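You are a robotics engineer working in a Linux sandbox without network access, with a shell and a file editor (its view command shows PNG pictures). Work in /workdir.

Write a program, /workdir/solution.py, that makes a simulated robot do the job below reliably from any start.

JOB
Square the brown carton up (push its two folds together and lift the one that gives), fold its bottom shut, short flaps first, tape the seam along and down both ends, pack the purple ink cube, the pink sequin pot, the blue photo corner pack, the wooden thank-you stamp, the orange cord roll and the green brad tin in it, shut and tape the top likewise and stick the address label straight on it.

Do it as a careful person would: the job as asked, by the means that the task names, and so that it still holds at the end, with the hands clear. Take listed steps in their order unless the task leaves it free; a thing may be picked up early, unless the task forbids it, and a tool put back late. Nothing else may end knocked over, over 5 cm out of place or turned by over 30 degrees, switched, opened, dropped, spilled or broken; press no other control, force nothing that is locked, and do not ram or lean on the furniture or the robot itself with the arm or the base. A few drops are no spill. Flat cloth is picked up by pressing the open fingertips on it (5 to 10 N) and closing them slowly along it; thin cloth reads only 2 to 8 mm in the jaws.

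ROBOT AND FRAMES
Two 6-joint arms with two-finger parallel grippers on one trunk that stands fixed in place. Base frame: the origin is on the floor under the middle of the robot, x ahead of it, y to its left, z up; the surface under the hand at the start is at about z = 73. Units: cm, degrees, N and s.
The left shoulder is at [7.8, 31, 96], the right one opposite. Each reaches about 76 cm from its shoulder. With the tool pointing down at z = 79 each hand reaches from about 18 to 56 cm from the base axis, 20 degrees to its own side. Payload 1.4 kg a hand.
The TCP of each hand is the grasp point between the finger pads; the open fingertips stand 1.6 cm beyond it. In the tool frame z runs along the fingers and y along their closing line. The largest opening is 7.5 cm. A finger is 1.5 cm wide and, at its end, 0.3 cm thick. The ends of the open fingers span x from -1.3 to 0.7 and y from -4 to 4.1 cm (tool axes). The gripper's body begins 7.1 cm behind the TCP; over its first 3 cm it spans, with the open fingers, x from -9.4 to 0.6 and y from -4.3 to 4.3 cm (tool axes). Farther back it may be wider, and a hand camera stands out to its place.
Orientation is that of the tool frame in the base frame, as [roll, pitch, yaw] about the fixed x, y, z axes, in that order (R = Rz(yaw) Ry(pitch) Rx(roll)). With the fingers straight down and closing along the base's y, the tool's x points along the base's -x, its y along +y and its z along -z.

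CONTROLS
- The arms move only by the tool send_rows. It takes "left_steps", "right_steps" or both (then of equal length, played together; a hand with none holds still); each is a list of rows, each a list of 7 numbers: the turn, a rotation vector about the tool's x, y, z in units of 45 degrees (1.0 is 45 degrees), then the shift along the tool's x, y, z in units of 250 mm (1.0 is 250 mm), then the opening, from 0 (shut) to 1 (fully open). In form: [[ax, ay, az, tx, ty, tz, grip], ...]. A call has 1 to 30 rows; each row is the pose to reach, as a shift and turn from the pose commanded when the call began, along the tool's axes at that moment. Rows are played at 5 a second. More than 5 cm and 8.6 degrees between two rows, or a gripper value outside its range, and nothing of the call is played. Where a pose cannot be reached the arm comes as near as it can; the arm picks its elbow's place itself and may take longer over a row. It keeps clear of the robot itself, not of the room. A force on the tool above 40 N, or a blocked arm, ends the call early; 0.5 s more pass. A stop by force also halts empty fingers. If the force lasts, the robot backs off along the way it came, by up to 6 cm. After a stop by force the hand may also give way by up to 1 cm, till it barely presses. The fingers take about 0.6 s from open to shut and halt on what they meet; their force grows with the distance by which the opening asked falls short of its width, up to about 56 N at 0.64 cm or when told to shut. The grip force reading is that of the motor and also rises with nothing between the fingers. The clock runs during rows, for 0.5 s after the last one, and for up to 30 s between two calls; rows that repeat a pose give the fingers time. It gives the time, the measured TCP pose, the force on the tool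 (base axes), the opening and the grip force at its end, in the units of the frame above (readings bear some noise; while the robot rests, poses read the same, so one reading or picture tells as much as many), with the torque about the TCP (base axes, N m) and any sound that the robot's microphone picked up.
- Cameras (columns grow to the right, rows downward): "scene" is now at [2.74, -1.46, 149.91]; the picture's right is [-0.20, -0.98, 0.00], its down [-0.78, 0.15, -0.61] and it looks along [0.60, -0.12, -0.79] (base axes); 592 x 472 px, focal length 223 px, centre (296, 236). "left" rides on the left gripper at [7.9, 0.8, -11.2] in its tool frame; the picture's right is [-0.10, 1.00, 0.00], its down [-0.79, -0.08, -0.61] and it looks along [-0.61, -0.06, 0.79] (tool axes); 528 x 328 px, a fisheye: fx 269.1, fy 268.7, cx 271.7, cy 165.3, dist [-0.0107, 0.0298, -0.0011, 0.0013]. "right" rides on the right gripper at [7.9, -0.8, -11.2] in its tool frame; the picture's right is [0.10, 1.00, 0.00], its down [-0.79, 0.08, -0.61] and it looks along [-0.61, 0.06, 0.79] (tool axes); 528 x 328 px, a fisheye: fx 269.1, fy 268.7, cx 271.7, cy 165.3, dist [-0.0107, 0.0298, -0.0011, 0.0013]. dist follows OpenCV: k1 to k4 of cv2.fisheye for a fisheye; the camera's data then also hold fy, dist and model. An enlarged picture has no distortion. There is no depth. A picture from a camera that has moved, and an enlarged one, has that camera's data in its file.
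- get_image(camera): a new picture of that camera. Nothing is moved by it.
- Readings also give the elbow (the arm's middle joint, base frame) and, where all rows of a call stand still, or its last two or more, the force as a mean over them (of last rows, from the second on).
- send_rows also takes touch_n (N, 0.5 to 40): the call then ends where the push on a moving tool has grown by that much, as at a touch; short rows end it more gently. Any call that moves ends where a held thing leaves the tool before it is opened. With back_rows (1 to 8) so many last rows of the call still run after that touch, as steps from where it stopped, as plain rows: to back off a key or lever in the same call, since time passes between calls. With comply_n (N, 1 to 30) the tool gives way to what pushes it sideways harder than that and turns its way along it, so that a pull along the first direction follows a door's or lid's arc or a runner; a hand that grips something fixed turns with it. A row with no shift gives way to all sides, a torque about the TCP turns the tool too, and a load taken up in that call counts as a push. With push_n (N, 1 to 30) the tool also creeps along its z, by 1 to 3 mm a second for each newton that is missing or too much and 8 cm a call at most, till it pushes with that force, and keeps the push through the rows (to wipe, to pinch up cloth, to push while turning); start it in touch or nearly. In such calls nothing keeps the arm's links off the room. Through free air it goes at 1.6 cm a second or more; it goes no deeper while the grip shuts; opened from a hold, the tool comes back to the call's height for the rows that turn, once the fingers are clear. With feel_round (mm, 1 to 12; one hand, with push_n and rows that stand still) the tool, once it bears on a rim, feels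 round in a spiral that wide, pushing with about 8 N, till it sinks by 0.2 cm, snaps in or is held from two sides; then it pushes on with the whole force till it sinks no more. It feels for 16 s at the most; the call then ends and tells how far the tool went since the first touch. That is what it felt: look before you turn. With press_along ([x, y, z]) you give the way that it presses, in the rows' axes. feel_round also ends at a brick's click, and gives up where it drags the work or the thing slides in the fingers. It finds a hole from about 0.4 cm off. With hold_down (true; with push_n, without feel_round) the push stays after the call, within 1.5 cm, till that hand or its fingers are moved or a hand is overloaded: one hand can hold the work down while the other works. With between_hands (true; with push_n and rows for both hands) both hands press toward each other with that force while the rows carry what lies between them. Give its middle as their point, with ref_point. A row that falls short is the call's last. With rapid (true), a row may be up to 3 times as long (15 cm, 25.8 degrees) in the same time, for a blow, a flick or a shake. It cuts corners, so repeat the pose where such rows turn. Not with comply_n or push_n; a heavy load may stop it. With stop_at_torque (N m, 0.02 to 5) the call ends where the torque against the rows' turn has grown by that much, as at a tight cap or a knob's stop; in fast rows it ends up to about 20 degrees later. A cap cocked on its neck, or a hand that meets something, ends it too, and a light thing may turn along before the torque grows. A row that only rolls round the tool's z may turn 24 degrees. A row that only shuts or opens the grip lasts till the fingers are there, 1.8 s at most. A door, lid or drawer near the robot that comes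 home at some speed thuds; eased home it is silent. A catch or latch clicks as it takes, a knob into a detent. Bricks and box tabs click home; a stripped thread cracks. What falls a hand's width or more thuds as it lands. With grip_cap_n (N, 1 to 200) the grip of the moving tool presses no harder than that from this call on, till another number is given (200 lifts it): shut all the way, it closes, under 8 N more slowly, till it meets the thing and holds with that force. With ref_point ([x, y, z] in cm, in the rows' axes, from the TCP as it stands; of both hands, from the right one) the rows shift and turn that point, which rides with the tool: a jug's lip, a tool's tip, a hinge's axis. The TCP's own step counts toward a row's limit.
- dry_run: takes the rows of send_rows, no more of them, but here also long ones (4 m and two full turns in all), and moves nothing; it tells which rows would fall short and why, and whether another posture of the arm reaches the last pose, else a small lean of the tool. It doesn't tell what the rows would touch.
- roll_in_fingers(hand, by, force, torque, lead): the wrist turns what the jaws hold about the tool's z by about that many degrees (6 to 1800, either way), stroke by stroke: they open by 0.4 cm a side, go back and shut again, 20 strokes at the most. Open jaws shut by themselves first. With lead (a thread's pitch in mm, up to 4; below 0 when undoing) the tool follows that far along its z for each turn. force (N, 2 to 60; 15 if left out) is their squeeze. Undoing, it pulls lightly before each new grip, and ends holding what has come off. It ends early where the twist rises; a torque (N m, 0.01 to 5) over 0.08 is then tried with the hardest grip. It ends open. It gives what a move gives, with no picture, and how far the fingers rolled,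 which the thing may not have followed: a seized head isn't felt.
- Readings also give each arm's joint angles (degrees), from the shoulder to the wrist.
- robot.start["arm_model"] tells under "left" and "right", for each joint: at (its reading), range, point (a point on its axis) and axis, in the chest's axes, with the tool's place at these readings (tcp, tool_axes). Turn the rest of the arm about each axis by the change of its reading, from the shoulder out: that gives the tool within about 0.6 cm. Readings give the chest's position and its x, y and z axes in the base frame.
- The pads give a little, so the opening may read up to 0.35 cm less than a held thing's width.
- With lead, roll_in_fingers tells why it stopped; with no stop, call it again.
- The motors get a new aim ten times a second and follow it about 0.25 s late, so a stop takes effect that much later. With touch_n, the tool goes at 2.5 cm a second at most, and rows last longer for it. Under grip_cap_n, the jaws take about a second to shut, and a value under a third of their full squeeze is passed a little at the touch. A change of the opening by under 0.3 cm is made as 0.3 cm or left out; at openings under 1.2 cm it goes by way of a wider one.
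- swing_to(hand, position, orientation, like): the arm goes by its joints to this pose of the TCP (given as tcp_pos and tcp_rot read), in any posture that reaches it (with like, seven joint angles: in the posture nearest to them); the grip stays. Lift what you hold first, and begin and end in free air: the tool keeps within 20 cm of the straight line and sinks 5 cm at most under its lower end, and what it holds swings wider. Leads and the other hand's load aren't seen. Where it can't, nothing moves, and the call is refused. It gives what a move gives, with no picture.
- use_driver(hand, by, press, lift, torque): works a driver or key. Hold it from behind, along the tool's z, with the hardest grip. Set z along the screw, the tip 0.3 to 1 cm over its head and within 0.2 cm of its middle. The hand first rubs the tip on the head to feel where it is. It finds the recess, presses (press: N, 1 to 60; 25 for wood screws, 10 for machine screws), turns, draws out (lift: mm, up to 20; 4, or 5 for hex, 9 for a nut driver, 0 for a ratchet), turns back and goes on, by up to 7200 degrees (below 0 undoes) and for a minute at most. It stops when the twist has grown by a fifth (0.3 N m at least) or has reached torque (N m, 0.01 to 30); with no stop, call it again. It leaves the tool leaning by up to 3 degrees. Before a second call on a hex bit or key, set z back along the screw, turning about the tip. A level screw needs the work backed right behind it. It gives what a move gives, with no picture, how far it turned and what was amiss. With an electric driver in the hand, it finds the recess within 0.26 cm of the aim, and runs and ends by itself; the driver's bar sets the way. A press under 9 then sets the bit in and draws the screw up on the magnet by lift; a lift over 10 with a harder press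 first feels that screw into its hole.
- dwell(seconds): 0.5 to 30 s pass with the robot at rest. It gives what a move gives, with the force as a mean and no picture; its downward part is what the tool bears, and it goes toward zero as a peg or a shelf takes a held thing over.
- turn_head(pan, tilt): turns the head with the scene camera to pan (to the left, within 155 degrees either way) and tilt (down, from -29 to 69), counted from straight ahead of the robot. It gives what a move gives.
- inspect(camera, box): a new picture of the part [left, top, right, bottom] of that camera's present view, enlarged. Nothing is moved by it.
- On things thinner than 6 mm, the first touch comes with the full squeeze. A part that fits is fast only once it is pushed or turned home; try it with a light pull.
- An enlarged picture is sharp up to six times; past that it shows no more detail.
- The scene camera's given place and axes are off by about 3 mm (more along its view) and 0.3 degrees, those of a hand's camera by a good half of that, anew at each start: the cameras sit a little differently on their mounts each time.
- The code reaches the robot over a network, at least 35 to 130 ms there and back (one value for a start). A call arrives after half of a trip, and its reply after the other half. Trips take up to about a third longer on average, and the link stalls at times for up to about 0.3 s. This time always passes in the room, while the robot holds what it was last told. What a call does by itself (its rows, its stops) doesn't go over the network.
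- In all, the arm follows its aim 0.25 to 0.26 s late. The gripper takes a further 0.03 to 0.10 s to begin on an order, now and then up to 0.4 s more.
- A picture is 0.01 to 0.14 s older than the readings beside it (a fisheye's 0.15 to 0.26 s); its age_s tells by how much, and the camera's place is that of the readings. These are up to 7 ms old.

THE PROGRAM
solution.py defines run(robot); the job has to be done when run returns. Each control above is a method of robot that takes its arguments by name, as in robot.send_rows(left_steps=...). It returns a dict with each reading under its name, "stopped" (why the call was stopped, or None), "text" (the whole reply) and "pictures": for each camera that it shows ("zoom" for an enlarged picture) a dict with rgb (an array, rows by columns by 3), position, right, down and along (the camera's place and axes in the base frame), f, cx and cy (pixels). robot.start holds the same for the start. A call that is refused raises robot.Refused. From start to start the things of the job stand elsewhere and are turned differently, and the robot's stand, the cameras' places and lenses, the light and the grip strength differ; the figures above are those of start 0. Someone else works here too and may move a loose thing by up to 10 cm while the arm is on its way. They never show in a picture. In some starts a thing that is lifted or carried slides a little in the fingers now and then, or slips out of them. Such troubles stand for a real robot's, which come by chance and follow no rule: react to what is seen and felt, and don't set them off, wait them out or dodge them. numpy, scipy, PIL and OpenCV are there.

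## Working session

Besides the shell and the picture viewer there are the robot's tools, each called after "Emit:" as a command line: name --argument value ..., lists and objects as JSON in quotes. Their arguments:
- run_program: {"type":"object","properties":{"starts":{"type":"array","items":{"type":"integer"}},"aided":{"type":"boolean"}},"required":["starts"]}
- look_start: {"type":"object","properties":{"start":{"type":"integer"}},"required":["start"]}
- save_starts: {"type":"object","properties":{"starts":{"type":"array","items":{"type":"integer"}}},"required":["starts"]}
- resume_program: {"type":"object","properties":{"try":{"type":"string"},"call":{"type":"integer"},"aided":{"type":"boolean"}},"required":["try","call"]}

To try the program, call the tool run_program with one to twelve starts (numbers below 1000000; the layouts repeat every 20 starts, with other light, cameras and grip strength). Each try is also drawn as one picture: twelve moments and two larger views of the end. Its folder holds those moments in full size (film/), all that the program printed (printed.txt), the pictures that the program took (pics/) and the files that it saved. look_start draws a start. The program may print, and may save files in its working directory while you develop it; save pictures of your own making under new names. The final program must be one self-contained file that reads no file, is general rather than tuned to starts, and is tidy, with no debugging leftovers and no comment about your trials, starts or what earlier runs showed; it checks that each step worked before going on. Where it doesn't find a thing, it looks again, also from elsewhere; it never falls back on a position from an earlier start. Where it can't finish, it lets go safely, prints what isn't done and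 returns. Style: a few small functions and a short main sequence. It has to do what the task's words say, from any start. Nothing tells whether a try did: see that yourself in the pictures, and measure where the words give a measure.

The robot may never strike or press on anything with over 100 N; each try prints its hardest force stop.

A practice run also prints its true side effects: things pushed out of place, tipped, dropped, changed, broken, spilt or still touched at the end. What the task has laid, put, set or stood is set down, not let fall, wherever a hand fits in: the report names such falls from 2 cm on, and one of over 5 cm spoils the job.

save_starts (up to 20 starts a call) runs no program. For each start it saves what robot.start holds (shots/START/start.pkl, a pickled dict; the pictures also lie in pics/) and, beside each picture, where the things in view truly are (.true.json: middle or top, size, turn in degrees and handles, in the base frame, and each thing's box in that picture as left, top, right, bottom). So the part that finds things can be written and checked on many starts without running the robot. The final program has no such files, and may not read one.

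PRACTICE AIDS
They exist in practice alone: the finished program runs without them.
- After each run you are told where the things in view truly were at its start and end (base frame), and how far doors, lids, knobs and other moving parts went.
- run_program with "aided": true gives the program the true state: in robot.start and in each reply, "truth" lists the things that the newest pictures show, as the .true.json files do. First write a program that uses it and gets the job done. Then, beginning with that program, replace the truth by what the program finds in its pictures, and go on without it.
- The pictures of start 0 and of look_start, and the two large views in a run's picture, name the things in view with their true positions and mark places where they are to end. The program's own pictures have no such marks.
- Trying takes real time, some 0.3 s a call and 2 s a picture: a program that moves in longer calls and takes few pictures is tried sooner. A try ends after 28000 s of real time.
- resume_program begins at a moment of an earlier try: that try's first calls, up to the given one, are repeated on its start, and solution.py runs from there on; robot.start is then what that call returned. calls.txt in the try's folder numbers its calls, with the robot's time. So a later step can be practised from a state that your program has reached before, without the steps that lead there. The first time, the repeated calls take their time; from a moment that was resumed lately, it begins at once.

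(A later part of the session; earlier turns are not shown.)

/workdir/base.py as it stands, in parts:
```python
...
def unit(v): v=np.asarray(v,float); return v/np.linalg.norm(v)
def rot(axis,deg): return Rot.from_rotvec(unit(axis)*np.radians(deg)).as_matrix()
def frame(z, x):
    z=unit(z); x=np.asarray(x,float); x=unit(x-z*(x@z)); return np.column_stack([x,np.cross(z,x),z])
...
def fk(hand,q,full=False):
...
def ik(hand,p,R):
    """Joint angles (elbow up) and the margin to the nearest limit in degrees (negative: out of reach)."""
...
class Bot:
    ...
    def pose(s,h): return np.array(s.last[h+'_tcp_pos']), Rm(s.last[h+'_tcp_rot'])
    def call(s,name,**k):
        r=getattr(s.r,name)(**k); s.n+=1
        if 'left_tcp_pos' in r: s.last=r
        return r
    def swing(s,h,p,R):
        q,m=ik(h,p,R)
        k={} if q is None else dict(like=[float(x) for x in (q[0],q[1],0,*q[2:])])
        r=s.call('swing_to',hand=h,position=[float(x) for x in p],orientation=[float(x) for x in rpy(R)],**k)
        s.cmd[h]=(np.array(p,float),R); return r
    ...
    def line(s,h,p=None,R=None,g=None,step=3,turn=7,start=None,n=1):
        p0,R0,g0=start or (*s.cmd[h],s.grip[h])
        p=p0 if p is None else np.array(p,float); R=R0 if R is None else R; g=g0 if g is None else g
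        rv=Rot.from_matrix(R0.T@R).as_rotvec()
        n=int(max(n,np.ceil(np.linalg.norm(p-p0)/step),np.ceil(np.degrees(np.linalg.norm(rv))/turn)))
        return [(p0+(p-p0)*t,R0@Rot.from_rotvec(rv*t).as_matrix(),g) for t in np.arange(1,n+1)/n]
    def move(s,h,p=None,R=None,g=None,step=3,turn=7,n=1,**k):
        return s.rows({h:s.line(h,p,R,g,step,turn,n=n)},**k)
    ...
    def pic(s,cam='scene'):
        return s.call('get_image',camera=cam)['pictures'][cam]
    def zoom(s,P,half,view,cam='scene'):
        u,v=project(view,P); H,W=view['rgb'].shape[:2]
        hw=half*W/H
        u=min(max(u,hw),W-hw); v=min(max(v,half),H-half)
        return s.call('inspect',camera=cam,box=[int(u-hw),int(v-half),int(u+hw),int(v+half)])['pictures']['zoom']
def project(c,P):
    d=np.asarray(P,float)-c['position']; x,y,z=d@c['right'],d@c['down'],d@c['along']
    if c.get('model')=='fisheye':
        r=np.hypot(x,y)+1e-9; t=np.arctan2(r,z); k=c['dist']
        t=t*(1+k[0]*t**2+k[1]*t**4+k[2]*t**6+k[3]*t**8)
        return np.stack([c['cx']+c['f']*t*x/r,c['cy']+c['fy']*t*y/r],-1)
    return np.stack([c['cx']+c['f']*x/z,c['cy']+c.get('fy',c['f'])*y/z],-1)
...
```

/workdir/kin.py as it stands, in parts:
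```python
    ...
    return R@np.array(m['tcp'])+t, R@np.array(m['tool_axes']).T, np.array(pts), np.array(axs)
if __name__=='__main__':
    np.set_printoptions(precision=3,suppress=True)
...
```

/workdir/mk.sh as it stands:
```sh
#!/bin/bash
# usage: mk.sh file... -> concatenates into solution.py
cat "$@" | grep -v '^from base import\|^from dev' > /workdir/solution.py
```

Emit:
run_program --starts '[0,1,2,3,4,5,6,7,8,9]' --aided true

```text
start 0: the program ran to its end; ended at 5 s after 8 calls; force stops 0; side effects: none; picture: runs/006_start0/film.png
truly, at the start (base frame, cm): brown carton middle [55.8, -20.5, 73.2], turned -85.0 degrees; purple ink cube middle [56.6, 5.8, 74.6], turned 105.0 degrees; brown carton inside top [51.3, -20.8, 80.8], turned -85.0 degrees; pink sequin pot middle [54.1, 13.0, 74.8], turned 110.0 degrees; blue photo corner pack middle [51.7, 20.2, 74.7], turned 106.0 degrees; wooden thank-you stamp middle [49.4, 3.4, 74.7], turned 111.0 degrees; orange cord roll middle [46.9, 10.5, 74.9], turned 107.0 degrees; green brad tin middle [44.5, 17.7, 74.5], turned 112.0 degrees; address label middle [68.8, 4.6, 80.5], turned -105.0 degrees; brown carton left bottom flap middle [47.0, -17.7, 73.8], turned to 0.0 degrees (shut 90.0, open 0.0); brown carton front bottom flap middle [46.9, -21.2, 73.2], turned to 0.0 degrees (shut 90.0, open 0.0); window handle middle [49.4, 47.9, 110.7], turned to 0.0 degrees (shut 0.0, open 90.0); brown carton left wall middle [55.5, -17.0, 73.8], turned to 2.0 degrees (shut 90.0, open 0.0); brown carton back bottom flap middle [48.2, -36.1, 74.1], turned to 0.0 degrees (shut 90.0, open 0.0); brown carton left top flap middle [64.0, -16.2, 73.8], turned to 0.0 degrees (shut 90.0, open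 0.0); brown carton back wall middle [57.1, -35.4, 74.1], turned to 178.0 degrees (shut 90.0, open 0.0)
truly, at the end (base frame, cm): brown carton middle [55.8, -20.5, 73.2], turned -85.0 degrees; purple ink cube middle [56.6, 5.8, 74.6], turned 105.0 degrees; brown carton inside top [51.3, -20.8, 80.8], turned -85.0 degrees; pink sequin pot middle [54.1, 13.0, 74.8], turned 110.0 degrees; blue photo corner pack middle [51.7, 20.2, 74.7], turned 106.0 degrees; wooden thank-you stamp middle [49.4, 3.4, 74.7], turned 111.0 degrees; orange cord roll middle [46.9, 10.5, 74.9], turned 107.0 degrees; green brad tin middle [44.5, 17.7, 74.5], turned 112.0 degrees; address label middle [68.8, 4.6, 80.5], turned -105.0 degrees; window handle middle [49.4, 47.9, 110.7], turned to 0.0 degrees (shut 0.0, open 90.0)
truly, parts that move: brown carton left bottom flap turns from 90 (shut) to 0 (open) degrees: 0 at the start, 0 to 0 on the way, 0 at the end; brown carton front bottom flap turns from 90 (shut) to 0 (open) degrees: 0 at the start, 0 to 0 on the way, 0 at the end; window handle turns from 0 (shut) to 90 (open) degrees: 0 at the start, 0 to 0 on the way, 0 at the end; brown carton left wall turns from 90 (shut) to 0 (open) degrees: 2 at the start, 2 to 2 on the way, 2 at the end; brown carton back bottom flap turns from 90 (shut) to 0 (open) degrees: 0 at the start, 0 to 0 on the way, 0 at the end; brown carton left top flap turns from 90 (shut) to 0 (open) degrees: 0 at the start, 0 to 0 on the way, 0 at the end; brown carton back wall turns from 90 (shut) to 0 (open) degrees: 178 at the start, 178 to 178 on the way, 178 at the end

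start 1: the program ran to its end; ended at 5 s after 8 calls; force stops 0; side effects: none; picture: runs/006_start1/film.png
truly, at the start (base frame, cm): brown carton middle [41.7, -12.7, 73.2], turned -106.0 degrees; purple ink cube middle [35.2, 30.9, 74.6], turned -102.0 degrees; brown carton inside top [37.4, -11.5, 80.8], turned -106.0 degrees; pink sequin pot middle [34.1, 23.4, 74.8], turned -97.0 degrees; blue photo corner pack middle [33.0, 15.9, 74.7], turned -101.0 degrees; wooden thank-you stamp middle [42.7, 29.8, 74.7], turned -96.0 degrees; orange cord roll middle [41.6, 22.3, 74.9], turned -100.0 degrees; green brad tin middle [40.5, 14.8, 74.5], turned -95.0 degrees; address label middle [55.6, 11.2, 80.5], turned -80.0 degrees; brown carton left bottom flap middle [34.5, -7.0, 73.8], turned to 0.0 degrees (shut 90.0, open 0.0); brown carton front bottom flap middle [33.2, -10.2, 73.2], turned to 0.0 degrees (shut 90.0, open 0.0); brown carton left wall middle [42.7, -9.3, 73.8], turned to 2.0 degrees (shut 90.0, open 0.0); brown carton back bottom flap middle [29.0, -24.6, 74.1], turned to 0.0 degrees (shut 90.0, open 0.0); supplies tray middle [37.9, 22.8, 73.5], turned -98.0 degrees; brown carton back wall middle [37.5, -27.1, 74.1], turned to 178.0 degrees (shut 90.0, open 0.0); brown carton left top flap middle [50.8, -11.7, 73.8], turned to 0.0 degrees (shut 90.0, open 0.0)
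truly, at the end (base frame, cm): brown carton middle [41.7, -12.7, 73.2], turned -106.0 degrees; purple ink cube middle [35.2, 30.9, 74.6], turned -102.0 degrees; brown carton inside top [37.4, -11.5, 80.8], turned -106.0 degrees; pink sequin pot middle [34.1, 23.4, 74.8], turned -97.0 degrees; blue photo corner pack middle [33.0, 15.9, 74.7], turned -101.0 degrees; wooden thank-you stamp middle [42.7, 29.8, 74.7], turned -96.0 degrees; orange cord roll middle [41.6, 22.3, 74.9], turned -100.0 degrees; green brad tin middle [40.5, 14.8, 74.5], turned -95.0 degrees; address label middle [55.6, 11.2, 80.5], turned -80.0 degrees; supplies tray middle [37.9, 22.8, 73.5], turned -98.0 degrees; brown carton right bottom flap middle [28.4, -28.1, 73.4], turned to -0.0 degrees (shut 90.0, open 0.0); brown carton back bottom flap middle [29.0, -24.6, 74.1], turned to 0.0 degrees (shut 90.0, open 0.0); brown carton right wall middle [36.6, -30.5, 73.4], turned to 2.0 degrees (shut 90.0, open 0.0); brown carton back wall middle [37.5, -27.1, 74.1], turned to 178.0 degrees (shut 90.0, open 0.0); teal tape gun middle [46.5, -50.6, 75.9], turned 3.0 degrees
truly, parts that move: brown carton left bottom flap turns from 90 (shut) to 0 (open) degrees: 0 at the start, 0 to 0 on the way, 0 at the end; brown carton front bottom flap turns from 90 (shut) to 0 (open) degrees: 0 at the start, 0 to 0 on the way, 0 at the end; brown carton left wall turns from 90 (shut) to 0 (open) degrees: 2 at the start, 2 to 2 on the way, 2 at the end; brown carton back bottom flap turns from 90 (shut) to 0 (open) degrees: 0 at the start, 0 to 0 on the way, 0 at the end; brown carton back wall turns from 90 (shut) to 0 (open) degrees: 178 at the start, 178 to 178 on the way, 178 at the end; brown carton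 left top flap turns from 90 (shut) to 0 (open) degrees: 0 at the start, 0 to 0 on the way, 0 at the end; window handle turns from 0 (shut) to 90 (open) degrees: 0 at the start, 0 to 0 on the way, 0 at the end; brown carton right bottom flap turns from 90 (shut) to 0 (open) degrees: -0 at the start, -0 to -0 on the way, -0 at the end

start 2: the program ran to its end; ended at 5 s after 8 calls; force stops 0; side effects: none; picture: runs/006_start2/film.png
truly, at the start (base frame, cm): purple ink cube middle [50.5, 7.2, 74.6], turned 68.0 degrees; brown carton inside top [49.8, -14.4, 80.8], turned -98.0 degrees; pink sequin pot middle [52.9, 14.4, 74.8], turned 73.0 degrees; blue photo corner pack middle [55.3, 21.6, 74.7], turned 69.0 degrees; wooden thank-you stamp middle [43.3, 9.6, 74.7], turned 74.0 degrees; orange cord roll middle [45.7, 16.8, 74.9], turned 70.0 degrees; green brad tin middle [48.1, 24.0, 74.5], turned 75.0 degrees; address label middle [69.0, 6.4, 80.5], turned -96.0 degrees; supplies tray middle [49.3, 15.6, 73.5], turned 72.0 degrees; brown carton left bottom flap middle [46.3, -10.3, 73.8], turned to 0.0 degrees (shut 90.0, open 0.0); brown carton front bottom flap middle [45.5, -13.7, 73.2], turned to 0.0 degrees (shut 90.0, open 0.0); window handle middle [49.4, 47.9, 110.7], turned to 0.0 degrees (shut 0.0, open 90.0); brown carton back bottom flap middle [43.3, -28.6, 74.1], turned to 0.0 degrees (shut 90.0, open 0.0); brown carton left wall middle [54.8, -11.5, 73.8], turned to 2.0 degrees (shut 90.0, open 0.0); label feeder middle [71.6, 6.1, 76.7], turned -96.0 degrees; brown carton back wall middle [52.1, -29.8, 74.1], turned to 178.0 degrees (shut 90.0, open 0.0)
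truly, at the end (base frame, cm): purple ink cube middle [50.5, 7.2, 74.6], turned 68.0 degrees; brown carton inside top [49.8, -14.4, 80.8], turned -98.0 degrees; pink sequin pot middle [52.9, 14.4, 74.8], turned 73.0 degrees; blue photo corner pack middle [55.3, 21.6, 74.7], turned 69.0 degrees; wooden thank-you stamp middle [43.3, 9.6, 74.7], turned 74.0 degrees; orange cord roll middle [45.7, 16.8, 74.9], turned 70.0 degrees; green brad tin middle [48.1, 24.0, 74.5], turned 75.0 degrees; address label middle [69.0, 6.4, 80.5], turned -96.0 degrees; window handle middle [49.4, 47.9, 110.7], turned to 0.0 degrees (shut 0.0, open 90.0); brown carton right bottom flap middle [43.2, -32.1, 73.4], turned to -0.0 degrees (shut 90.0, open 0.0)
truly, parts that move: brown carton left bottom flap turns from 90 (shut) to 0 (open) degrees: 0 at the start, 0 to 0 on the way, 0 at the end; brown carton front bottom flap turns from 90 (shut) to 0 (open) degrees: 0 at the start, 0 to 0 on the way, 0 at the end; window handle turns from 0 (shut) to 90 (open) degrees: 0 at the start, 0 to 0 on the way, 0 at the end; brown carton back bottom flap turns from 90 (shut) to 0 (open) degrees: 0 at the start, 0 to 0 on the way, 0 at the end; brown carton left wall turns from 90 (shut) to 0 (open) degrees: 2 at the start, 2 to 2 on the way, 2 at the end; brown carton back wall turns from 90 (shut) to 0 (open) degrees: 178 at the start, 178 to 178 on the way, 178 at the end; brown carton right bottom flap turns from 90 (shut) to 0 (open) degrees: -0 at the start, -0 to -0 on the way, -0 at the end

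start 3: the program ran to its end; ended at 5 s after 8 calls; force stops 0; side effects: none; picture: runs/006_start3/film.png
truly, at the start (base frame, cm): brown carton middle [40.4, -26.4, 73.2], turned -75.0 degrees; purple ink cube middle [43.9, 1.3, 74.6], turned 89.0 degrees; brown carton inside top [36.1, -27.6, 80.8], turned -75.0 degrees; pink sequin pot middle [43.5, 8.9, 74.8], turned 94.0 degrees; blue photo corner pack middle [43.0, 16.5, 74.7], turned 90.0 degrees; wooden thank-you stamp middle [36.3, 0.9, 74.7], turned 95.0 degrees; orange cord roll middle [35.9, 8.5, 74.9], turned 91.0 degrees; green brad tin middle [35.4, 16.0, 74.5], turned 96.0 degrees; address label middle [56.6, 9.0, 80.5], turned -103.0 degrees; supplies tray middle [39.7, 8.7, 73.5], turned 93.0 degrees; brown carton left bottom flap middle [31.3, -25.2, 73.8], turned to 0.0 degrees (shut 90.0, open 0.0); brown carton left wall middle [39.5, -23.0, 73.8], turned to 2.0 degrees (shut 90.0, open 0.0); brown carton front bottom flap middle [31.8, -28.7, 73.2], turned to 0.0 degrees (shut 90.0, open 0.0); brown carton left top flap middle [47.7, -20.8, 73.8], turned to 0.0 degrees (shut 90.0, open 0.0); brown carton front top flap middle [49.0, -24.1, 73.2], turned to 0.0 degrees (shut 90.0, open 0.0); brown carton back bottom flap middle [35.7, -43.2, 74.1], turned to 0.0 degrees (shut 90.0, open 0.0)
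truly, at the end (base frame, cm): brown carton middle [40.4, -26.4, 73.2], turned -75.0 degrees; purple ink cube middle [43.9, 1.3, 74.6], turned 89.0 degrees; brown carton inside top [36.1, -27.6, 80.8], turned -75.0 degrees; pink sequin pot middle [43.5, 8.9, 74.8], turned 94.0 degrees; blue photo corner pack middle [43.0, 16.5, 74.7], turned 90.0 degrees; wooden thank-you stamp middle [36.3, 0.9, 74.7], turned 95.0 degrees; orange cord roll middle [35.9, 8.5, 74.9], turned 91.0 degrees; green brad tin middle [35.4, 16.0, 74.5], turned 96.0 degrees; address label middle [56.6, 9.0, 80.5], turned -103.0 degrees; window handle middle [39.4, 47.9, 110.7], turned to 0.0 degrees (shut 0.0, open 90.0); brown carton back bottom flap middle [35.7, -43.2, 74.1], turned to 0.0 degrees (shut 90.0, open 0.0); brown carton front bottom flap middle [31.8, -28.7, 73.2], turned to 0.0 degrees (shut 90.0, open 0.0); brown carton left bottom flap middle [31.3, -25.2, 73.8], turned to 0.0 degrees (shut 90.0, open 0.0); brown carton back wall middle [44.3, -40.9, 74.1], turned to 178.0 degrees (shut 90.0, open 0.0); supplies tray middle [39.7, 8.7, 73.5], turned 93.0 degrees
truly, parts that move: brown carton left bottom flap turns from 90 (shut) to 0 (open) degrees: 0 at the start, 0 to 0 on the way, 0 at the end; brown carton left wall turns from 90 (shut) to 0 (open) degrees: 2 at the start, 2 to 2 on the way, 2 at the end; brown carton front bottom flap turns from 90 (shut) to 0 (open) degrees: 0 at the start, 0 to 0 on the way, 0 at the end; brown carton left top flap turns from 90 (shut) to 0 (open) degrees: 0 at the start, 0 to 0 on the way, 0 at the end; brown carton front top flap turns from 90 (shut) to 0 (open) degrees: 0 at the start, 0 to 0 on the way, 0 at the end; brown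 carton back bottom flap turns from 90 (shut) to 0 (open) degrees: 0 at the start, 0 to 0 on the way, 0 at the end; brown carton back wall turns from 90 (shut) to 0 (open) degrees: 178 at the start, 178 to 178 on the way, 178 at the end; window handle turns from 0 (shut) to 90 (open) degrees: 0 at the start, 0 to 0 on the way, 0 at the end

start 4: the program ran to its end; ended at 5 s after 8 calls; force stops 0; side effects: none; picture: runs/006_start4/film.png
truly, at the start (base frame, cm): purple ink cube middle [38.9, 21.3, 74.6], turned -97.0 degrees; brown carton inside top [44.4, -13.0, 80.8], turned -90.0 degrees; pink sequin pot middle [38.5, 13.7, 74.8], turned -92.0 degrees; blue photo corner pack middle [38.1, 6.1, 74.7], turned -96.0 degrees; wooden thank-you stamp middle [46.4, 20.9, 74.7], turned -91.0 degrees; orange cord roll middle [46.1, 13.3, 74.9], turned -95.0 degrees; green brad tin middle [45.7, 5.8, 74.5], turned -90.0 degrees; address label middle [61.4, 14.3, 80.5], turned -110.0 degrees; brown carton front bottom flap middle [39.9, -13.0, 73.2], turned to 0.0 degrees (shut 90.0, open 0.0); brown carton left bottom flap middle [40.3, -9.5, 73.8], turned to 0.0 degrees (shut 90.0, open 0.0); supplies tray middle [42.3, 13.5, 73.5], turned -93.0 degrees; brown carton back bottom flap middle [40.0, -28.0, 74.1], turned to 0.0 degrees (shut 90.0, open 0.0); brown carton left wall middle [48.8, -9.5, 73.8], turned to 2.0 degrees (shut 90.0, open 0.0); brown carton back wall middle [48.9, -28.0, 74.1], turned to 178.0 degrees (shut 90.0, open 0.0); brown carton left top flap middle [57.3, -9.5, 73.8], turned to 0.0 degrees (shut 90.0, open 0.0); brown carton front top flap middle [57.7, -13.0, 73.2], turned to 0.0 degrees (shut 90.0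, open 0.0)
truly, at the end (base frame, cm): brown carton middle [48.8, -13.0, 73.2], turned -90.0 degrees; purple ink cube middle [38.9, 21.3, 74.6], turned -97.0 degrees; brown carton inside top [44.4, -13.0, 80.8], turned -90.0 degrees; pink sequin pot middle [38.5, 13.7, 74.8], turned -92.0 degrees; blue photo corner pack middle [38.1, 6.1, 74.7], turned -96.0 degrees; wooden thank-you stamp middle [46.4, 20.9, 74.7], turned -91.0 degrees; orange cord roll middle [46.1, 13.3, 74.9], turned -95.0 degrees; green brad tin middle [45.7, 5.8, 74.5], turned -90.0 degrees; address label middle [61.4, 14.3, 80.5], turned -110.0 degrees; window handle middle [44.4, 52.9, 110.7], turned to 0.0 degrees (shut 0.0, open 90.0); supplies tray middle [42.3, 13.5, 73.5], turned -93.0 degrees; brown carton right bottom flap middle [40.4, -31.5, 73.4], turned to -0.0 degrees (shut 90.0, open 0.0); brown carton back bottom flap middle [40.0, -28.0, 74.1], turned to 0.0 degrees (shut 90.0, open 0.0)
truly, parts that move: brown carton front bottom flap turns from 90 (shut) to 0 (open) degrees: 0 at the start, 0 to 0 on the way, 0 at the end; brown carton left bottom flap turns from 90 (shut) to 0 (open) degrees: 0 at the start, 0 to 0 on the way, 0 at the end; brown carton back bottom flap turns from 90 (shut) to 0 (open) degrees: 0 at the start, 0 to 0 on the way, 0 at the end; brown carton left wall turns from 90 (shut) to 0 (open) degrees: 2 at the start, 2 to 2 on the way, 2 at the end; brown carton back wall turns from 90 (shut) to 0 (open) degrees: 178 at the start, 178 to 178 on the way, 178 at the end; brown carton left top flap turns from 90 (shut) to 0 (open) degrees: 0 at the start, 0 to 0 on the way, 0 at the end; brown carton front top flap turns from 90 (shut) to 0 (open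) degrees: 0 at the start, 0 to 0 on the way, 0 at the end; window handle turns from 0 (shut) to 90 (open) degrees: 0 at the start, 0 to 0 on the way, 0 at the end

start 5: the program ran to its end; ended at 5 s after 8 calls; force stops 0; side effects: none; picture: runs/006_start5/film.png
truly, at the start (base frame, cm): brown carton middle [50.6, -16.7, 73.2], turned -88.0 degrees; purple ink cube middle [35.7, 21.6, 74.6], turned -92.0 degrees; brown carton inside top [46.2, -16.8, 80.8], turned -88.0 degrees; pink sequin pot middle [36.0, 14.0, 74.8], turned -87.0 degrees; blue photo corner pack middle [36.3, 6.4, 74.7], turned -91.0 degrees; wooden thank-you stamp middle [43.3, 21.9, 74.7], turned -86.0 degrees; orange cord roll middle [43.6, 14.3, 74.9], turned -90.0 degrees; green brad tin middle [43.9, 6.7, 74.5], turned -85.0 degrees; address label middle [55.5, 11.8, 80.5], turned -79.0 degrees; window handle middle [39.4, 52.9, 110.7], turned to 0.0 degrees (shut 0.0, open 90.0); brown carton left bottom flap middle [42.0, -13.5, 73.8], turned to 0.0 degrees (shut 90.0, open 0.0); brown carton front bottom flap middle [41.7, -17.0, 73.2], turned to 0.0 degrees (shut 90.0, open 0.0); brown carton back bottom flap middle [42.2, -32.0, 74.1], turned to 0.0 degrees (shut 90.0, open 0.0); brown carton left wall middle [50.5, -13.2, 73.8], turned to 2.0 degrees (shut 90.0, open 0.0); brown carton back wall middle [51.1, -31.7, 74.1], turned to 178.0 degrees (shut 90.0, open 0.0); brown carton left top flap middle [59.0, -12.9, 73.8], turned to 0.0 degrees (shut 90.0, open 0.0)
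truly, at the end (base frame, cm): brown carton middle [50.6, -16.7, 73.2], turned -88.0 degrees; purple ink cube middle [35.7, 21.6, 74.6], turned -92.0 degrees; brown carton inside top [46.2, -16.8, 80.8], turned -88.0 degrees; pink sequin pot middle [36.0, 14.0, 74.8], turned -87.0 degrees; blue photo corner pack middle [36.3, 6.4, 74.7], turned -91.0 degrees; wooden thank-you stamp middle [43.3, 21.9, 74.7], turned -86.0 degrees; orange cord roll middle [43.6, 14.3, 74.9], turned -90.0 degrees; green brad tin middle [43.9, 6.7, 74.5], turned -85.0 degrees; address label middle [55.5, 11.8, 80.5], turned -79.0 degrees; window handle middle [39.4, 52.9, 110.7], turned to 0.0 degrees (shut 0.0, open 90.0); supplies tray middle [39.8, 14.1, 73.5], turned -88.0 degrees; brown carton right bottom flap middle [42.7, -35.5, 73.4], turned to -0.0 degrees (shut 90.0, open 0.0); brown carton back bottom flap middle [42.2, -32.0, 74.1], turned to 0.0 degrees (shut 90.0, open 0.0); teal tape gun middle [47.4, -53.7, 75.9], turned 14.0 degrees
truly, parts that move: window handle turns from 0 (shut) to 90 (open) degrees: 0 at the start, 0 to 0 on the way, 0 at the end; brown carton left bottom flap turns from 90 (shut) to 0 (open) degrees: 0 at the start, 0 to 0 on the way, 0 at the end; brown carton front bottom flap turns from 90 (shut) to 0 (open) degrees: 0 at the start, 0 to 0 on the way, 0 at the end; brown carton back bottom flap turns from 90 (shut) to 0 (open) degrees: 0 at the start, 0 to 0 on the way, 0 at the end; brown carton left wall turns from 90 (shut) to 0 (open) degrees: 2 at the start, 2 to 2 on the way, 2 at the end; brown carton back wall turns from 90 (shut) to 0 (open) degrees: 178 at the start, 178 to 178 on the way, 178 at the end; brown carton left top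 flap turns from 90 (shut) to 0 (open) degrees: 0 at the start, 0 to 0 on the way, 0 at the end; brown carton right bottom flap turns from 90 (shut) to 0 (open) degrees: -0 at the start, -0 to -0 on the way, -0 at the end

start 6: the program ran to its end; ended at 5 s after 8 calls; force stops 0; side effects: none; picture: runs/006_start6/film.png
truly, at the start (base frame, cm): brown carton middle [35.4, -14.5, 73.2], turned -78.0 degrees; purple ink cube middle [29.2, 24.3, 74.6], turned -94.0 degrees; brown carton inside top [31.0, -15.4, 80.8], turned -78.0 degrees; pink sequin pot middle [29.1, 16.7, 74.8], turned -89.0 degrees; blue photo corner pack middle [29.1, 9.1, 74.7], turned -93.0 degrees; wooden thank-you stamp middle [36.8, 24.2, 74.7], turned -88.0 degrees; orange cord roll middle [36.7, 16.6, 74.9], turned -92.0 degrees; green brad tin middle [36.7, 9.0, 74.5], turned -87.0 degrees; address label middle [49.2, 12.6, 80.5], turned -90.0 degrees; brown carton left wall middle [34.7, -11.0, 73.8], turned to 2.0 degrees (shut 90.0, open 0.0); brown carton left top flap middle [43.0, -9.3, 73.8], turned to 0.0 degrees (shut 90.0, open 0.0); brown carton front top flap middle [44.1, -12.6, 73.2], turned to 0.0 degrees (shut 90.0, open 0.0); brown carton left bottom flap middle [26.4, -12.8, 73.8], turned to 0.0 degrees (shut 90.0, open 0.0); brown carton front bottom flap middle [26.7, -16.3, 73.2], turned to 0.0 degrees (shut 90.0, open 0.0); brown carton back wall middle [38.5, -29.1, 74.1], turned to 178.0 degrees (shut 90.0, open 0.0); supplies tray middle [32.9, 16.7, 73.5], turned -90.0 degrees
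truly, at the end (base frame, cm): brown carton middle [35.4, -14.5, 73.2], turned -78.0 degrees; purple ink cube middle [29.2, 24.3, 74.6], turned -94.0 degrees; brown carton inside top [31.0, -15.4, 80.8], turned -78.0 degrees; pink sequin pot middle [29.1, 16.7, 74.8], turned -89.0 degrees; blue photo corner pack middle [29.1, 9.1, 74.7], turned -93.0 degrees; wooden thank-you stamp middle [36.8, 24.2, 74.7], turned -88.0 degrees; orange cord roll middle [36.7, 16.6, 74.9], turned -92.0 degrees; green brad tin middle [36.7, 9.0, 74.5], turned -87.0 degrees; address label middle [49.2, 12.6, 80.5], turned -90.0 degrees; supplies tray middle [32.9, 16.7, 73.5], turned -90.0 degrees; teal tape gun middle [37.5, -51.3, 75.9], turned 1.0 degrees; brown carton back bottom flap middle [29.8, -31.0, 74.1], turned to 0.0 degrees (shut 90.0, open 0.0); brown carton back wall middle [38.5, -29.1, 74.1], turned to 178.0 degrees (shut 90.0, open 0.0); brown carton front bottom flap middle [26.7, -16.3, 73.2], turned to 0.0 degrees (shut 90.0, open 0.0)
truly, parts that move: brown carton left wall turns from 90 (shut) to 0 (open) degrees: 2 at the start, 2 to 2 on the way, 2 at the end; brown carton left top flap turns from 90 (shut) to 0 (open) degrees: 0 at the start, 0 to 0 on the way, 0 at the end; brown carton front top flap turns from 90 (shut) to 0 (open) degrees: 0 at the start, 0 to 0 on the way, 0 at the end; brown carton left bottom flap turns from 90 (shut) to 0 (open) degrees: 0 at the start, 0 to 0 on the way, 0 at the end; brown carton front bottom flap turns from 90 (shut) to 0 (open) degrees: 0 at the start, 0 to 0 on the way, 0 at the end; brown carton back wall turns from 90 (shut) to 0 (open) degrees: 178 at the start, 178 to 178 on the way, 178 at the end; brown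 carton back bottom flap turns from 90 (shut) to 0 (open) degrees: 0 at the start, 0 to 0 on the way, 0 at the end; window handle turns from 0 (shut) to 90 (open) degrees: 0 at the start, 0 to 0 on the way, 0 at the end

start 7: the program ran to its end; ended at 5 s after 8 calls; force stops 0; side effects: none; picture: runs/006_start7/film.png
truly, at the start (base frame, cm): brown carton middle [49.3, -18.8, 73.2], turned -110.0 degrees; purple ink cube middle [41.9, 9.0, 74.6], turned 87.0 degrees; brown carton inside top [45.1, -17.3, 80.8], turned -110.0 degrees; pink sequin pot middle [41.8, 16.6, 74.8], turned 92.0 degrees; blue photo corner pack middle [41.7, 24.2, 74.7], turned 88.0 degrees; wooden thank-you stamp middle [34.3, 9.0, 74.7], turned 93.0 degrees; orange cord roll middle [34.2, 16.6, 74.9], turned 89.0 degrees; green brad tin middle [34.1, 24.2, 74.5], turned 94.0 degrees; address label middle [57.9, 13.2, 80.5], turned -80.0 degrees; supplies tray middle [38.0, 16.6, 73.5], turned 91.0 degrees; brown carton front bottom flap middle [41.0, -15.8, 73.2], turned to 0.0 degrees (shut 90.0, open 0.0); brown carton left bottom flap middle [42.5, -12.6, 73.8], turned to 0.0 degrees (shut 90.0, open 0.0); label feeder middle [60.5, 13.7, 76.7], turned -80.0 degrees; brown carton back bottom flap middle [35.9, -29.9, 74.1], turned to 0.0 degrees (shut 90.0, open 0.0); brown carton left wall middle [50.5, -15.5, 73.8], turned to 2.0 degrees (shut 90.0, open 0.0); brown carton back wall middle [44.2, -32.9, 74.1], turned to 178.0 degrees (shut 90.0, open 0.0)
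truly, at the end (base frame, cm): brown carton middle [49.3, -18.8, 73.2], turned -110.0 degrees; purple ink cube middle [41.9, 9.0, 74.6], turned 87.0 degrees; brown carton inside top [45.1, -17.3, 80.8], turned -110.0 degrees; pink sequin pot middle [41.8, 16.6, 74.8], turned 92.0 degrees; blue photo corner pack middle [41.7, 24.2, 74.7], turned 88.0 degrees; wooden thank-you stamp middle [34.3, 9.0, 74.7], turned 93.0 degrees; orange cord roll middle [34.2, 16.6, 74.9], turned 89.0 degrees; green brad tin middle [34.1, 24.2, 74.5], turned 94.0 degrees; address label middle [57.9, 13.2, 80.5], turned -80.0 degrees; window handle middle [39.4, 52.9, 110.7], turned to 0.0 degrees (shut 0.0, open 90.0); supplies tray middle [38.0, 16.6, 73.5], turned 91.0 degrees; brown carton right bottom flap middle [35.0, -33.3, 73.4], turned to -0.0 degrees (shut 90.0, open 0.0); brown carton back bottom flap middle [35.9, -29.9, 74.1], turned to 0.0 degrees (shut 90.0, open 0.0); brown carton back wall middle [44.2, -32.9, 74.1], turned to 178.0 degrees (shut 90.0, open 0.0)
truly, parts that move: brown carton front bottom flap turns from 90 (shut) to 0 (open) degrees: 0 at the start, 0 to 0 on the way, 0 at the end; brown carton left bottom flap turns from 90 (shut) to 0 (open) degrees: 0 at the start, 0 to 0 on the way, 0 at the end; brown carton back bottom flap turns from 90 (shut) to 0 (open) degrees: 0 at the start, 0 to 0 on the way, 0 at the end; brown carton left wall turns from 90 (shut) to 0 (open) degrees: 2 at the start, 2 to 2 on the way, 2 at the end; brown carton back wall turns from 90 (shut) to 0 (open) degrees: 178 at the start, 178 to 178 on the way, 178 at the end; window handle turns from 0 (shut) to 90 (open) degrees: 0 at the start, 0 to 0 on the way, 0 at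 the end; brown carton right bottom flap turns from 90 (shut) to 0 (open) degrees: -0 at the start, -0 to -0 on the way, -0 at the end

start 8: the program ran to its end; ended at 5 s after 8 calls; force stops 0; side effects: none; picture: runs/006_start8/film.png
truly, at the start (base frame, cm): purple ink cube middle [40.2, 24.1, 74.6], turned -94.0 degrees; brown carton inside top [46.0, -11.5, 80.8], turned -90.0 degrees; pink sequin pot middle [40.2, 16.5, 74.8], turned -89.0 degrees; blue photo corner pack middle [40.2, 8.9, 74.7], turned -93.0 degrees; wooden thank-you stamp middle [47.8, 24.1, 74.7], turned -88.0 degrees; orange cord roll middle [47.8, 16.5, 74.9], turned -92.0 degrees; green brad tin middle [47.8, 8.9, 74.5], turned -87.0 degrees; address label middle [61.4, 14.0, 80.5], turned -90.0 degrees; brown carton left bottom flap middle [42.0, -8.0, 73.8], turned to 0.0 degrees (shut 90.0, open 0.0); brown carton front bottom flap middle [41.6, -11.5, 73.2], turned to 0.0 degrees (shut 90.0, open 0.0); brown carton left wall middle [50.5, -8.0, 73.8], turned to 2.0 degrees (shut 90.0, open 0.0); brown carton back bottom flap middle [41.6, -26.5, 74.1], turned to 0.0 degrees (shut 90.0, open 0.0); supplies tray middle [44.0, 16.5, 73.5], turned -90.0 degrees; brown carton back wall middle [50.5, -26.5, 74.1], turned to 178.0 degrees (shut 90.0, open 0.0); brown carton left top flap middle [59.0, -8.0, 73.8], turned to 0.0 degrees (shut 90.0, open 0.0); brown carton front top flap middle [59.4, -11.5, 73.2], turned to 0.0 degrees (shut 90.0, open 0.0)
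truly, at the end (base frame, cm): purple ink cube middle [40.2, 24.1, 74.6], turned -94.0 degrees; brown carton inside top [46.0, -11.5, 80.8], turned -90.0 degrees; pink sequin pot middle [40.2, 16.5, 74.8], turned -89.0 degrees; blue photo corner pack middle [40.2, 8.9, 74.7], turned -93.0 degrees; wooden thank-you stamp middle [47.8, 24.1, 74.7], turned -88.0 degrees; orange cord roll middle [47.8, 16.5, 74.9], turned -92.0 degrees; green brad tin middle [47.8, 8.9, 74.5], turned -87.0 degrees; address label middle [61.4, 14.0, 80.5], turned -90.0 degrees; window handle middle [44.3, 57.9, 110.7], turned to 0.0 degrees (shut 0.0, open 90.0); supplies tray middle [44.0, 16.5, 73.5], turned -90.0 degrees; brown carton right bottom flap middle [42.0, -30.0, 73.4], turned to -0.0 degrees (shut 90.0, open 0.0); brown carton back bottom flap middle [41.6, -26.5, 74.1], turned to 0.0 degrees (shut 90.0, open 0.0)
truly, parts that move: brown carton left bottom flap turns from 90 (shut) to 0 (open) degrees: 0 at the start, 0 to 0 on the way, 0 at the end; brown carton front bottom flap turns from 90 (shut) to 0 (open) degrees: 0 at the start, 0 to 0 on the way, 0 at the end; brown carton left wall turns from 90 (shut) to 0 (open) degrees: 2 at the start, 2 to 2 on the way, 2 at the end; brown carton back bottom flap turns from 90 (shut) to 0 (open) degrees: 0 at the start, 0 to 0 on the way, 0 at the end; brown carton back wall turns from 90 (shut) to 0 (open) degrees: 178 at the start, 178 to 178 on the way, 178 at the end; brown carton left top flap turns from 90 (shut) to 0 (open) degrees: 0 at the start, 0 to 0 on the way, 0 at the end; brown carton front top flap turns from 90 (shut) to 0 (open) degrees: 0 at the start, 0 to 0 on the way, 0 at the end; window handle turns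 from 0 (shut) to 90 (open) degrees: 0 at the start, 0 to 0 on the way, 0 at the end

start 9: the program ran to its end; ended at 5 s after 8 calls; force stops 0; side effects: none; picture: runs/006_start9/film.png
truly, at the start (base frame, cm): purple ink cube middle [40.5, 21.8, 74.6], turned -109.0 degrees; brown carton inside top [51.0, -12.4, 80.8], turned -112.0 degrees; pink sequin pot middle [38.5, 14.4, 74.8], turned -104.0 degrees; blue photo corner pack middle [36.5, 7.1, 74.7], turned -108.0 degrees; wooden thank-you stamp middle [47.8, 19.8, 74.7], turned -103.0 degrees; orange cord roll middle [45.8, 12.4, 74.9], turned -107.0 degrees; green brad tin middle [43.9, 5.1, 74.5], turned -102.0 degrees; address label middle [59.2, 7.5, 80.5], turned -95.0 degrees; brown carton back bottom flap middle [41.3, -24.6, 74.1], turned to 0.0 degrees (shut 90.0, open 0.0); brown carton right bottom flap middle [40.3, -28.0, 73.4], turned to -0.0 degrees (shut 90.0, open 0.0); brown carton front bottom flap middle [46.9, -10.7, 73.2], turned to 0.0 degrees (shut 90.0, open 0.0); brown carton back wall middle [49.5, -27.9, 74.1], turned to 178.0 degrees (shut 90.0, open 0.0); brown carton left bottom flap middle [48.6, -7.6, 73.8], turned to 0.0 degrees (shut 90.0, open 0.0); supplies tray middle [42.2, 13.4, 73.5], turned -105.0 degrees; brown carton left wall middle [56.5, -10.8, 73.8], turned to 2.0 degrees (shut 90.0, open 0.0); brown carton back top flap middle [57.8, -31.3, 74.1], turned to 0.0 degrees (shut 90.0, open 0.0)
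truly, at the end (base frame, cm): brown carton middle [55.2, -14.0, 73.2], turned -112.0 degrees; purple ink cube middle [40.5, 21.8, 74.6], turned -109.0 degrees; brown carton inside top [51.0, -12.4, 80.8], turned -112.0 degrees; pink sequin pot middle [38.5, 14.4, 74.8], turned -104.0 degrees; blue photo corner pack middle [36.5, 7.1, 74.7], turned -108.0 degrees; wooden thank-you stamp middle [47.8, 19.8, 74.7], turned -103.0 degrees; orange cord roll middle [45.8, 12.4, 74.9], turned -107.0 degrees; green brad tin middle [43.9, 5.1, 74.5], turned -102.0 degrees; address label middle [59.2, 7.5, 80.5], turned -95.0 degrees; window handle middle [44.4, 52.9, 110.7], turned to 0.0 degrees (shut 0.0, open 90.0); supplies tray middle [42.2, 13.4, 73.5], turned -105.0 degrees; brown carton right bottom flap middle [40.3, -28.0, 73.4], turned to -0.0 degrees (shut 90.0, open 0.0)
truly, parts that move: brown carton back bottom flap turns from 90 (shut) to 0 (open) degrees: 0 at the start, 0 to 0 on the way, 0 at the end; brown carton right bottom flap turns from 90 (shut) to 0 (open) degrees: -0 at the start, -0 to -0 on the way, -0 at the end; brown carton front bottom flap turns from 90 (shut) to 0 (open) degrees: 0 at the start, 0 to 0 on the way, 0 at the end; brown carton back wall turns from 90 (shut) to 0 (open) degrees: 178 at the start, 178 to 178 on the way, 178 at the end; brown carton left bottom flap turns from 90 (shut) to 0 (open) degrees: 0 at the start, 0 to 0 on the way, 0 at the end; brown carton left wall turns from 90 (shut) to 0 (open) degrees: 2 at the start, 2 to 2 on the way, 2 at the end; brown carton back top flap turns from 90 (shut) to 0 (open) degrees: 0 at the start, 0 to 0 on the way, 0 at the end; window handle turns from 0 (shut) to 90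 (open) degrees: 0 at the start, 0 to 0 on the way, 0 at the end
```

```bash
cd /workdir; cat > top.py <<'EOF'
from base import *
import pickle,glob,sys
def topview(c,x0,x1,y0,y1,z,res):
    X,Y=np.meshgrid(np.arange(x1,x0,-1/res),np.arange(y1,y0,-1/res),indexing='ij')
    uv=project(c,np.stack([X,Y,np.full_like(X,z)],-1)).astype(np.float32)
    return cv2.remap(c['rgb'],uv[...,0],uv[...,1],cv2.INTER_LINEAR)
if __name__=='__main__':
  ims=[]
  for f in sys.argv[1:]:
    d=pickle.load(open(f+'/survey.pkl','rb'))
    im=topview(d['pics'][0],5,90,-80,55,73,4.3)
    for x in range(10,90,10): cv2.line(im,(0,int((90-x)*4.3)),(12,int((90-x)*4.3)),(0,255,0)); cv2.putText(im,str(x),(12,int((90-x)*4.3)+4),0,.35,(0,255,0))
    for y in range(-70,60,10): cv2.line(im,(int((55-y)*4.3),0),(int((55-y)*4.3),8),(0,255,0)); cv2.putText(im,str(y),(int((55-y)*4.3)-8,20),0,.35,(0,255,0))
    cv2.putText(im,f.split('_')[-1],(300,350),0,.6,(255,255,0))
    ims.append(im)
  while len(ims)%3: ims.append(ims[0]*0)
  cv2.imwrite('pics/m.png',np.vstack([np.hstack(ims[i:i+3]) for i in range(0,len(ims),3)])[...,::-1])
EOF
python3 top.py runs/006_start*
```

```text
(no output)
```

View /workdir/pics/m.png

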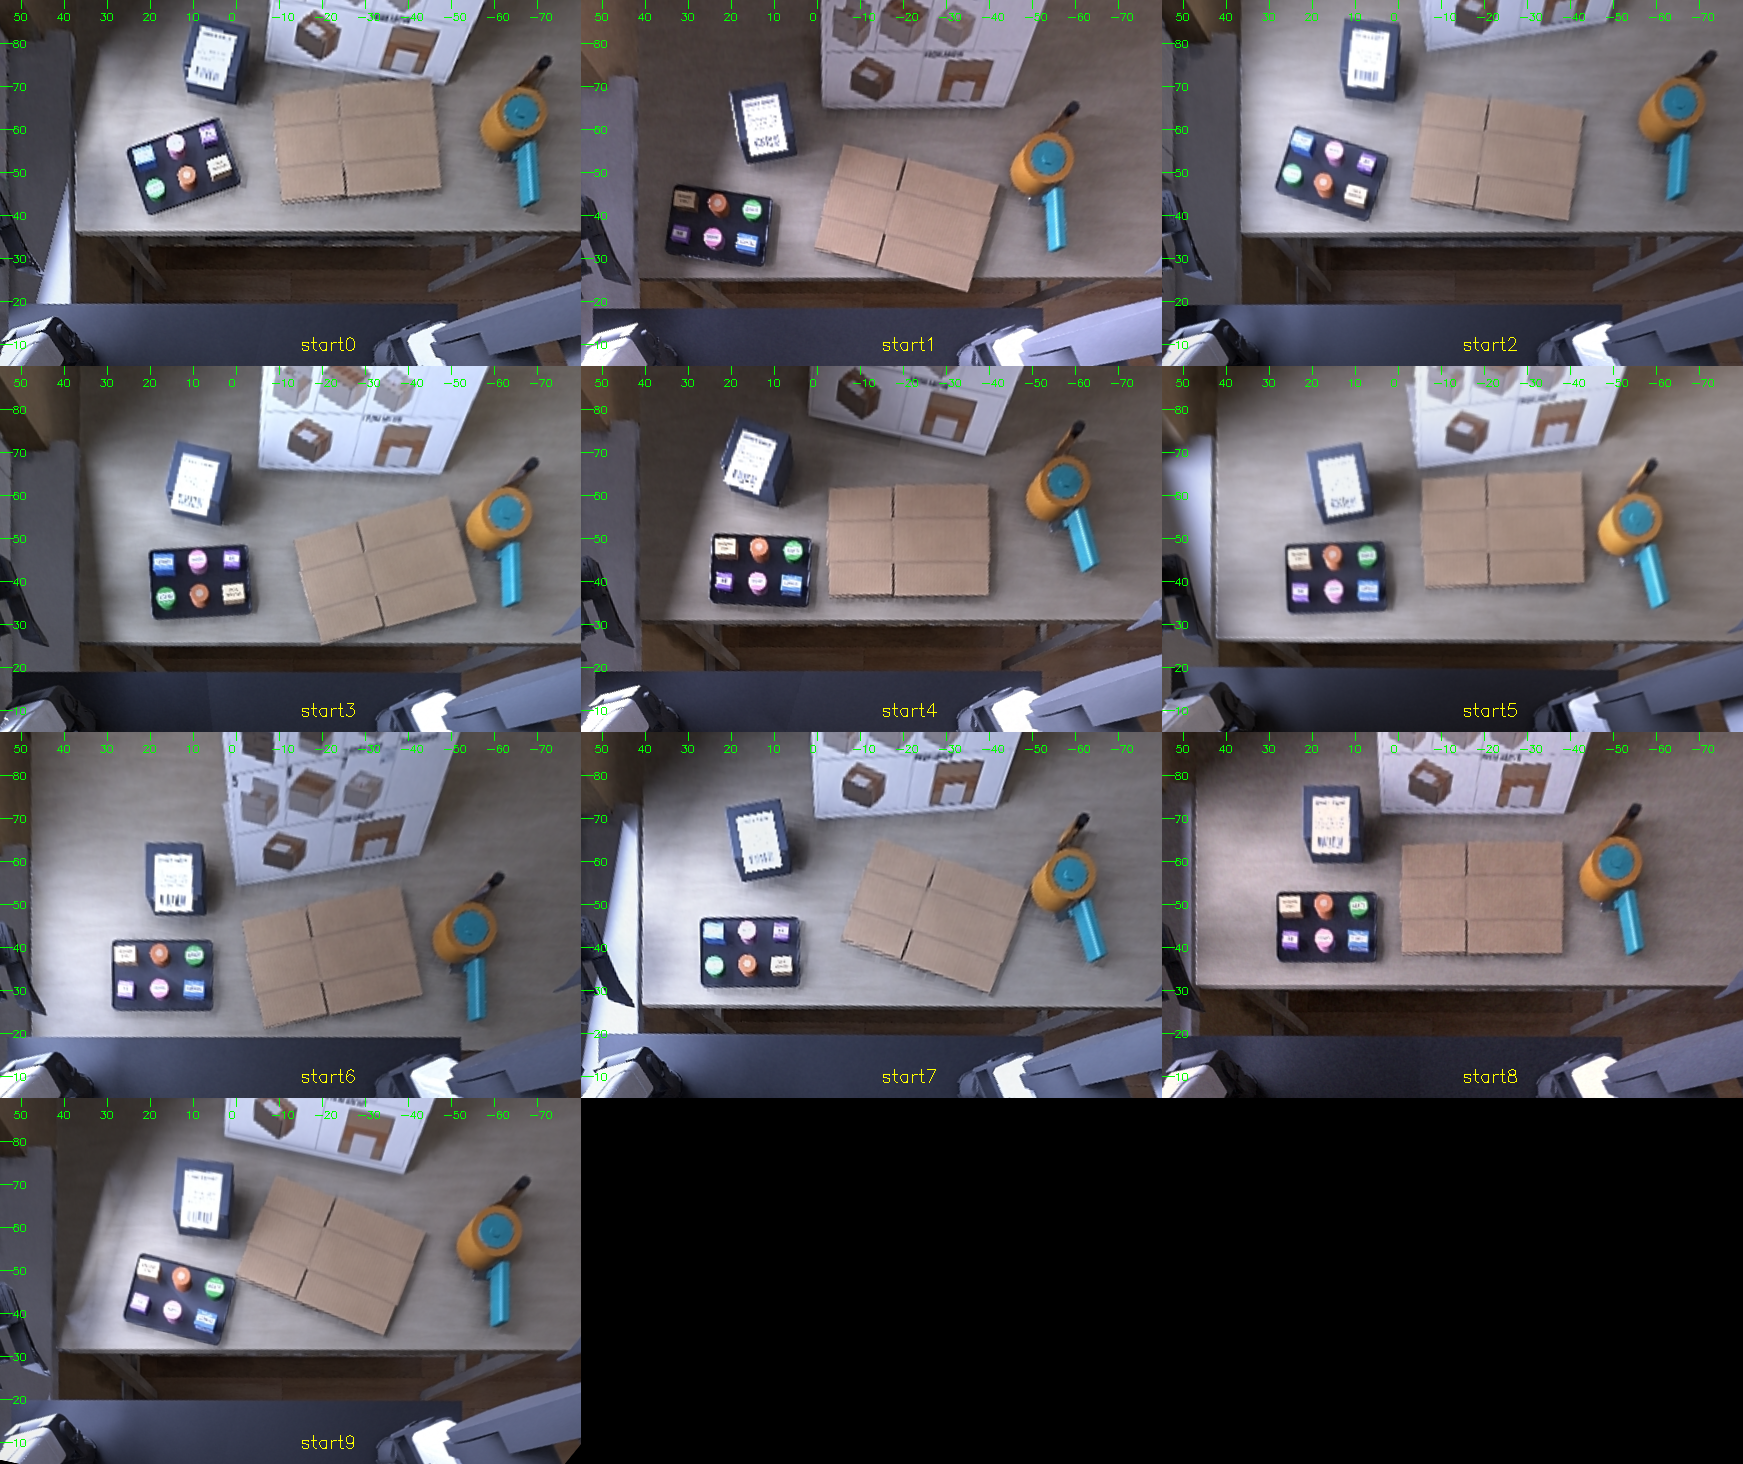

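```bash
cd /workdir; cat > e3.py <<'EOF'
from base import *
import pickle
def run(robot):
    b=Bot(robot)
    b.swing('left',*fk('left',[-15,-35,125,80,90,0]))
    b.call('turn_head',pan=-12,tilt=50)
    cam=b.pic()['position']; out=[]
    C=np.array([38,-8,104.]); v=unit(C-cam)
    for name,g in (('y',1),('y',0),('x',1),('x',0),('-x',1),('-x',0),('z',1)):
        best=None
        for a in range(0,360,10):
            u=rot(v,a)@unit(np.cross(v,[0,1,0]))
            for sg in (1,-1):
                if name=='y': R=frame(u,np.cross(sg*v,u))
                elif name=='x': R=frame(u,v)
                elif name=='-x': R=frame(u,-v)
                else: R=frame(-v,u)
                p=C-R@np.array([-2,0,-7]); q,m=ik('right',p,R)
                if best is None or m>best[0]: best=(m,p,R)
        print(name,best[0])
        if best[0]<0: continue
        try: b.swing('right',best[1],best[2])
        except robot.Refused as e: print(e); continue
        b.move('right',g=g,n=3)
        w=b.pic(); z=b.zoom(C,68,w)
        out.append((name,g,b.pose('right'),z))
    pickle.dump(out,open('g.pkl','wb'))
EOF
./mk.sh base.py e3.py
```

```text
(no output)
```

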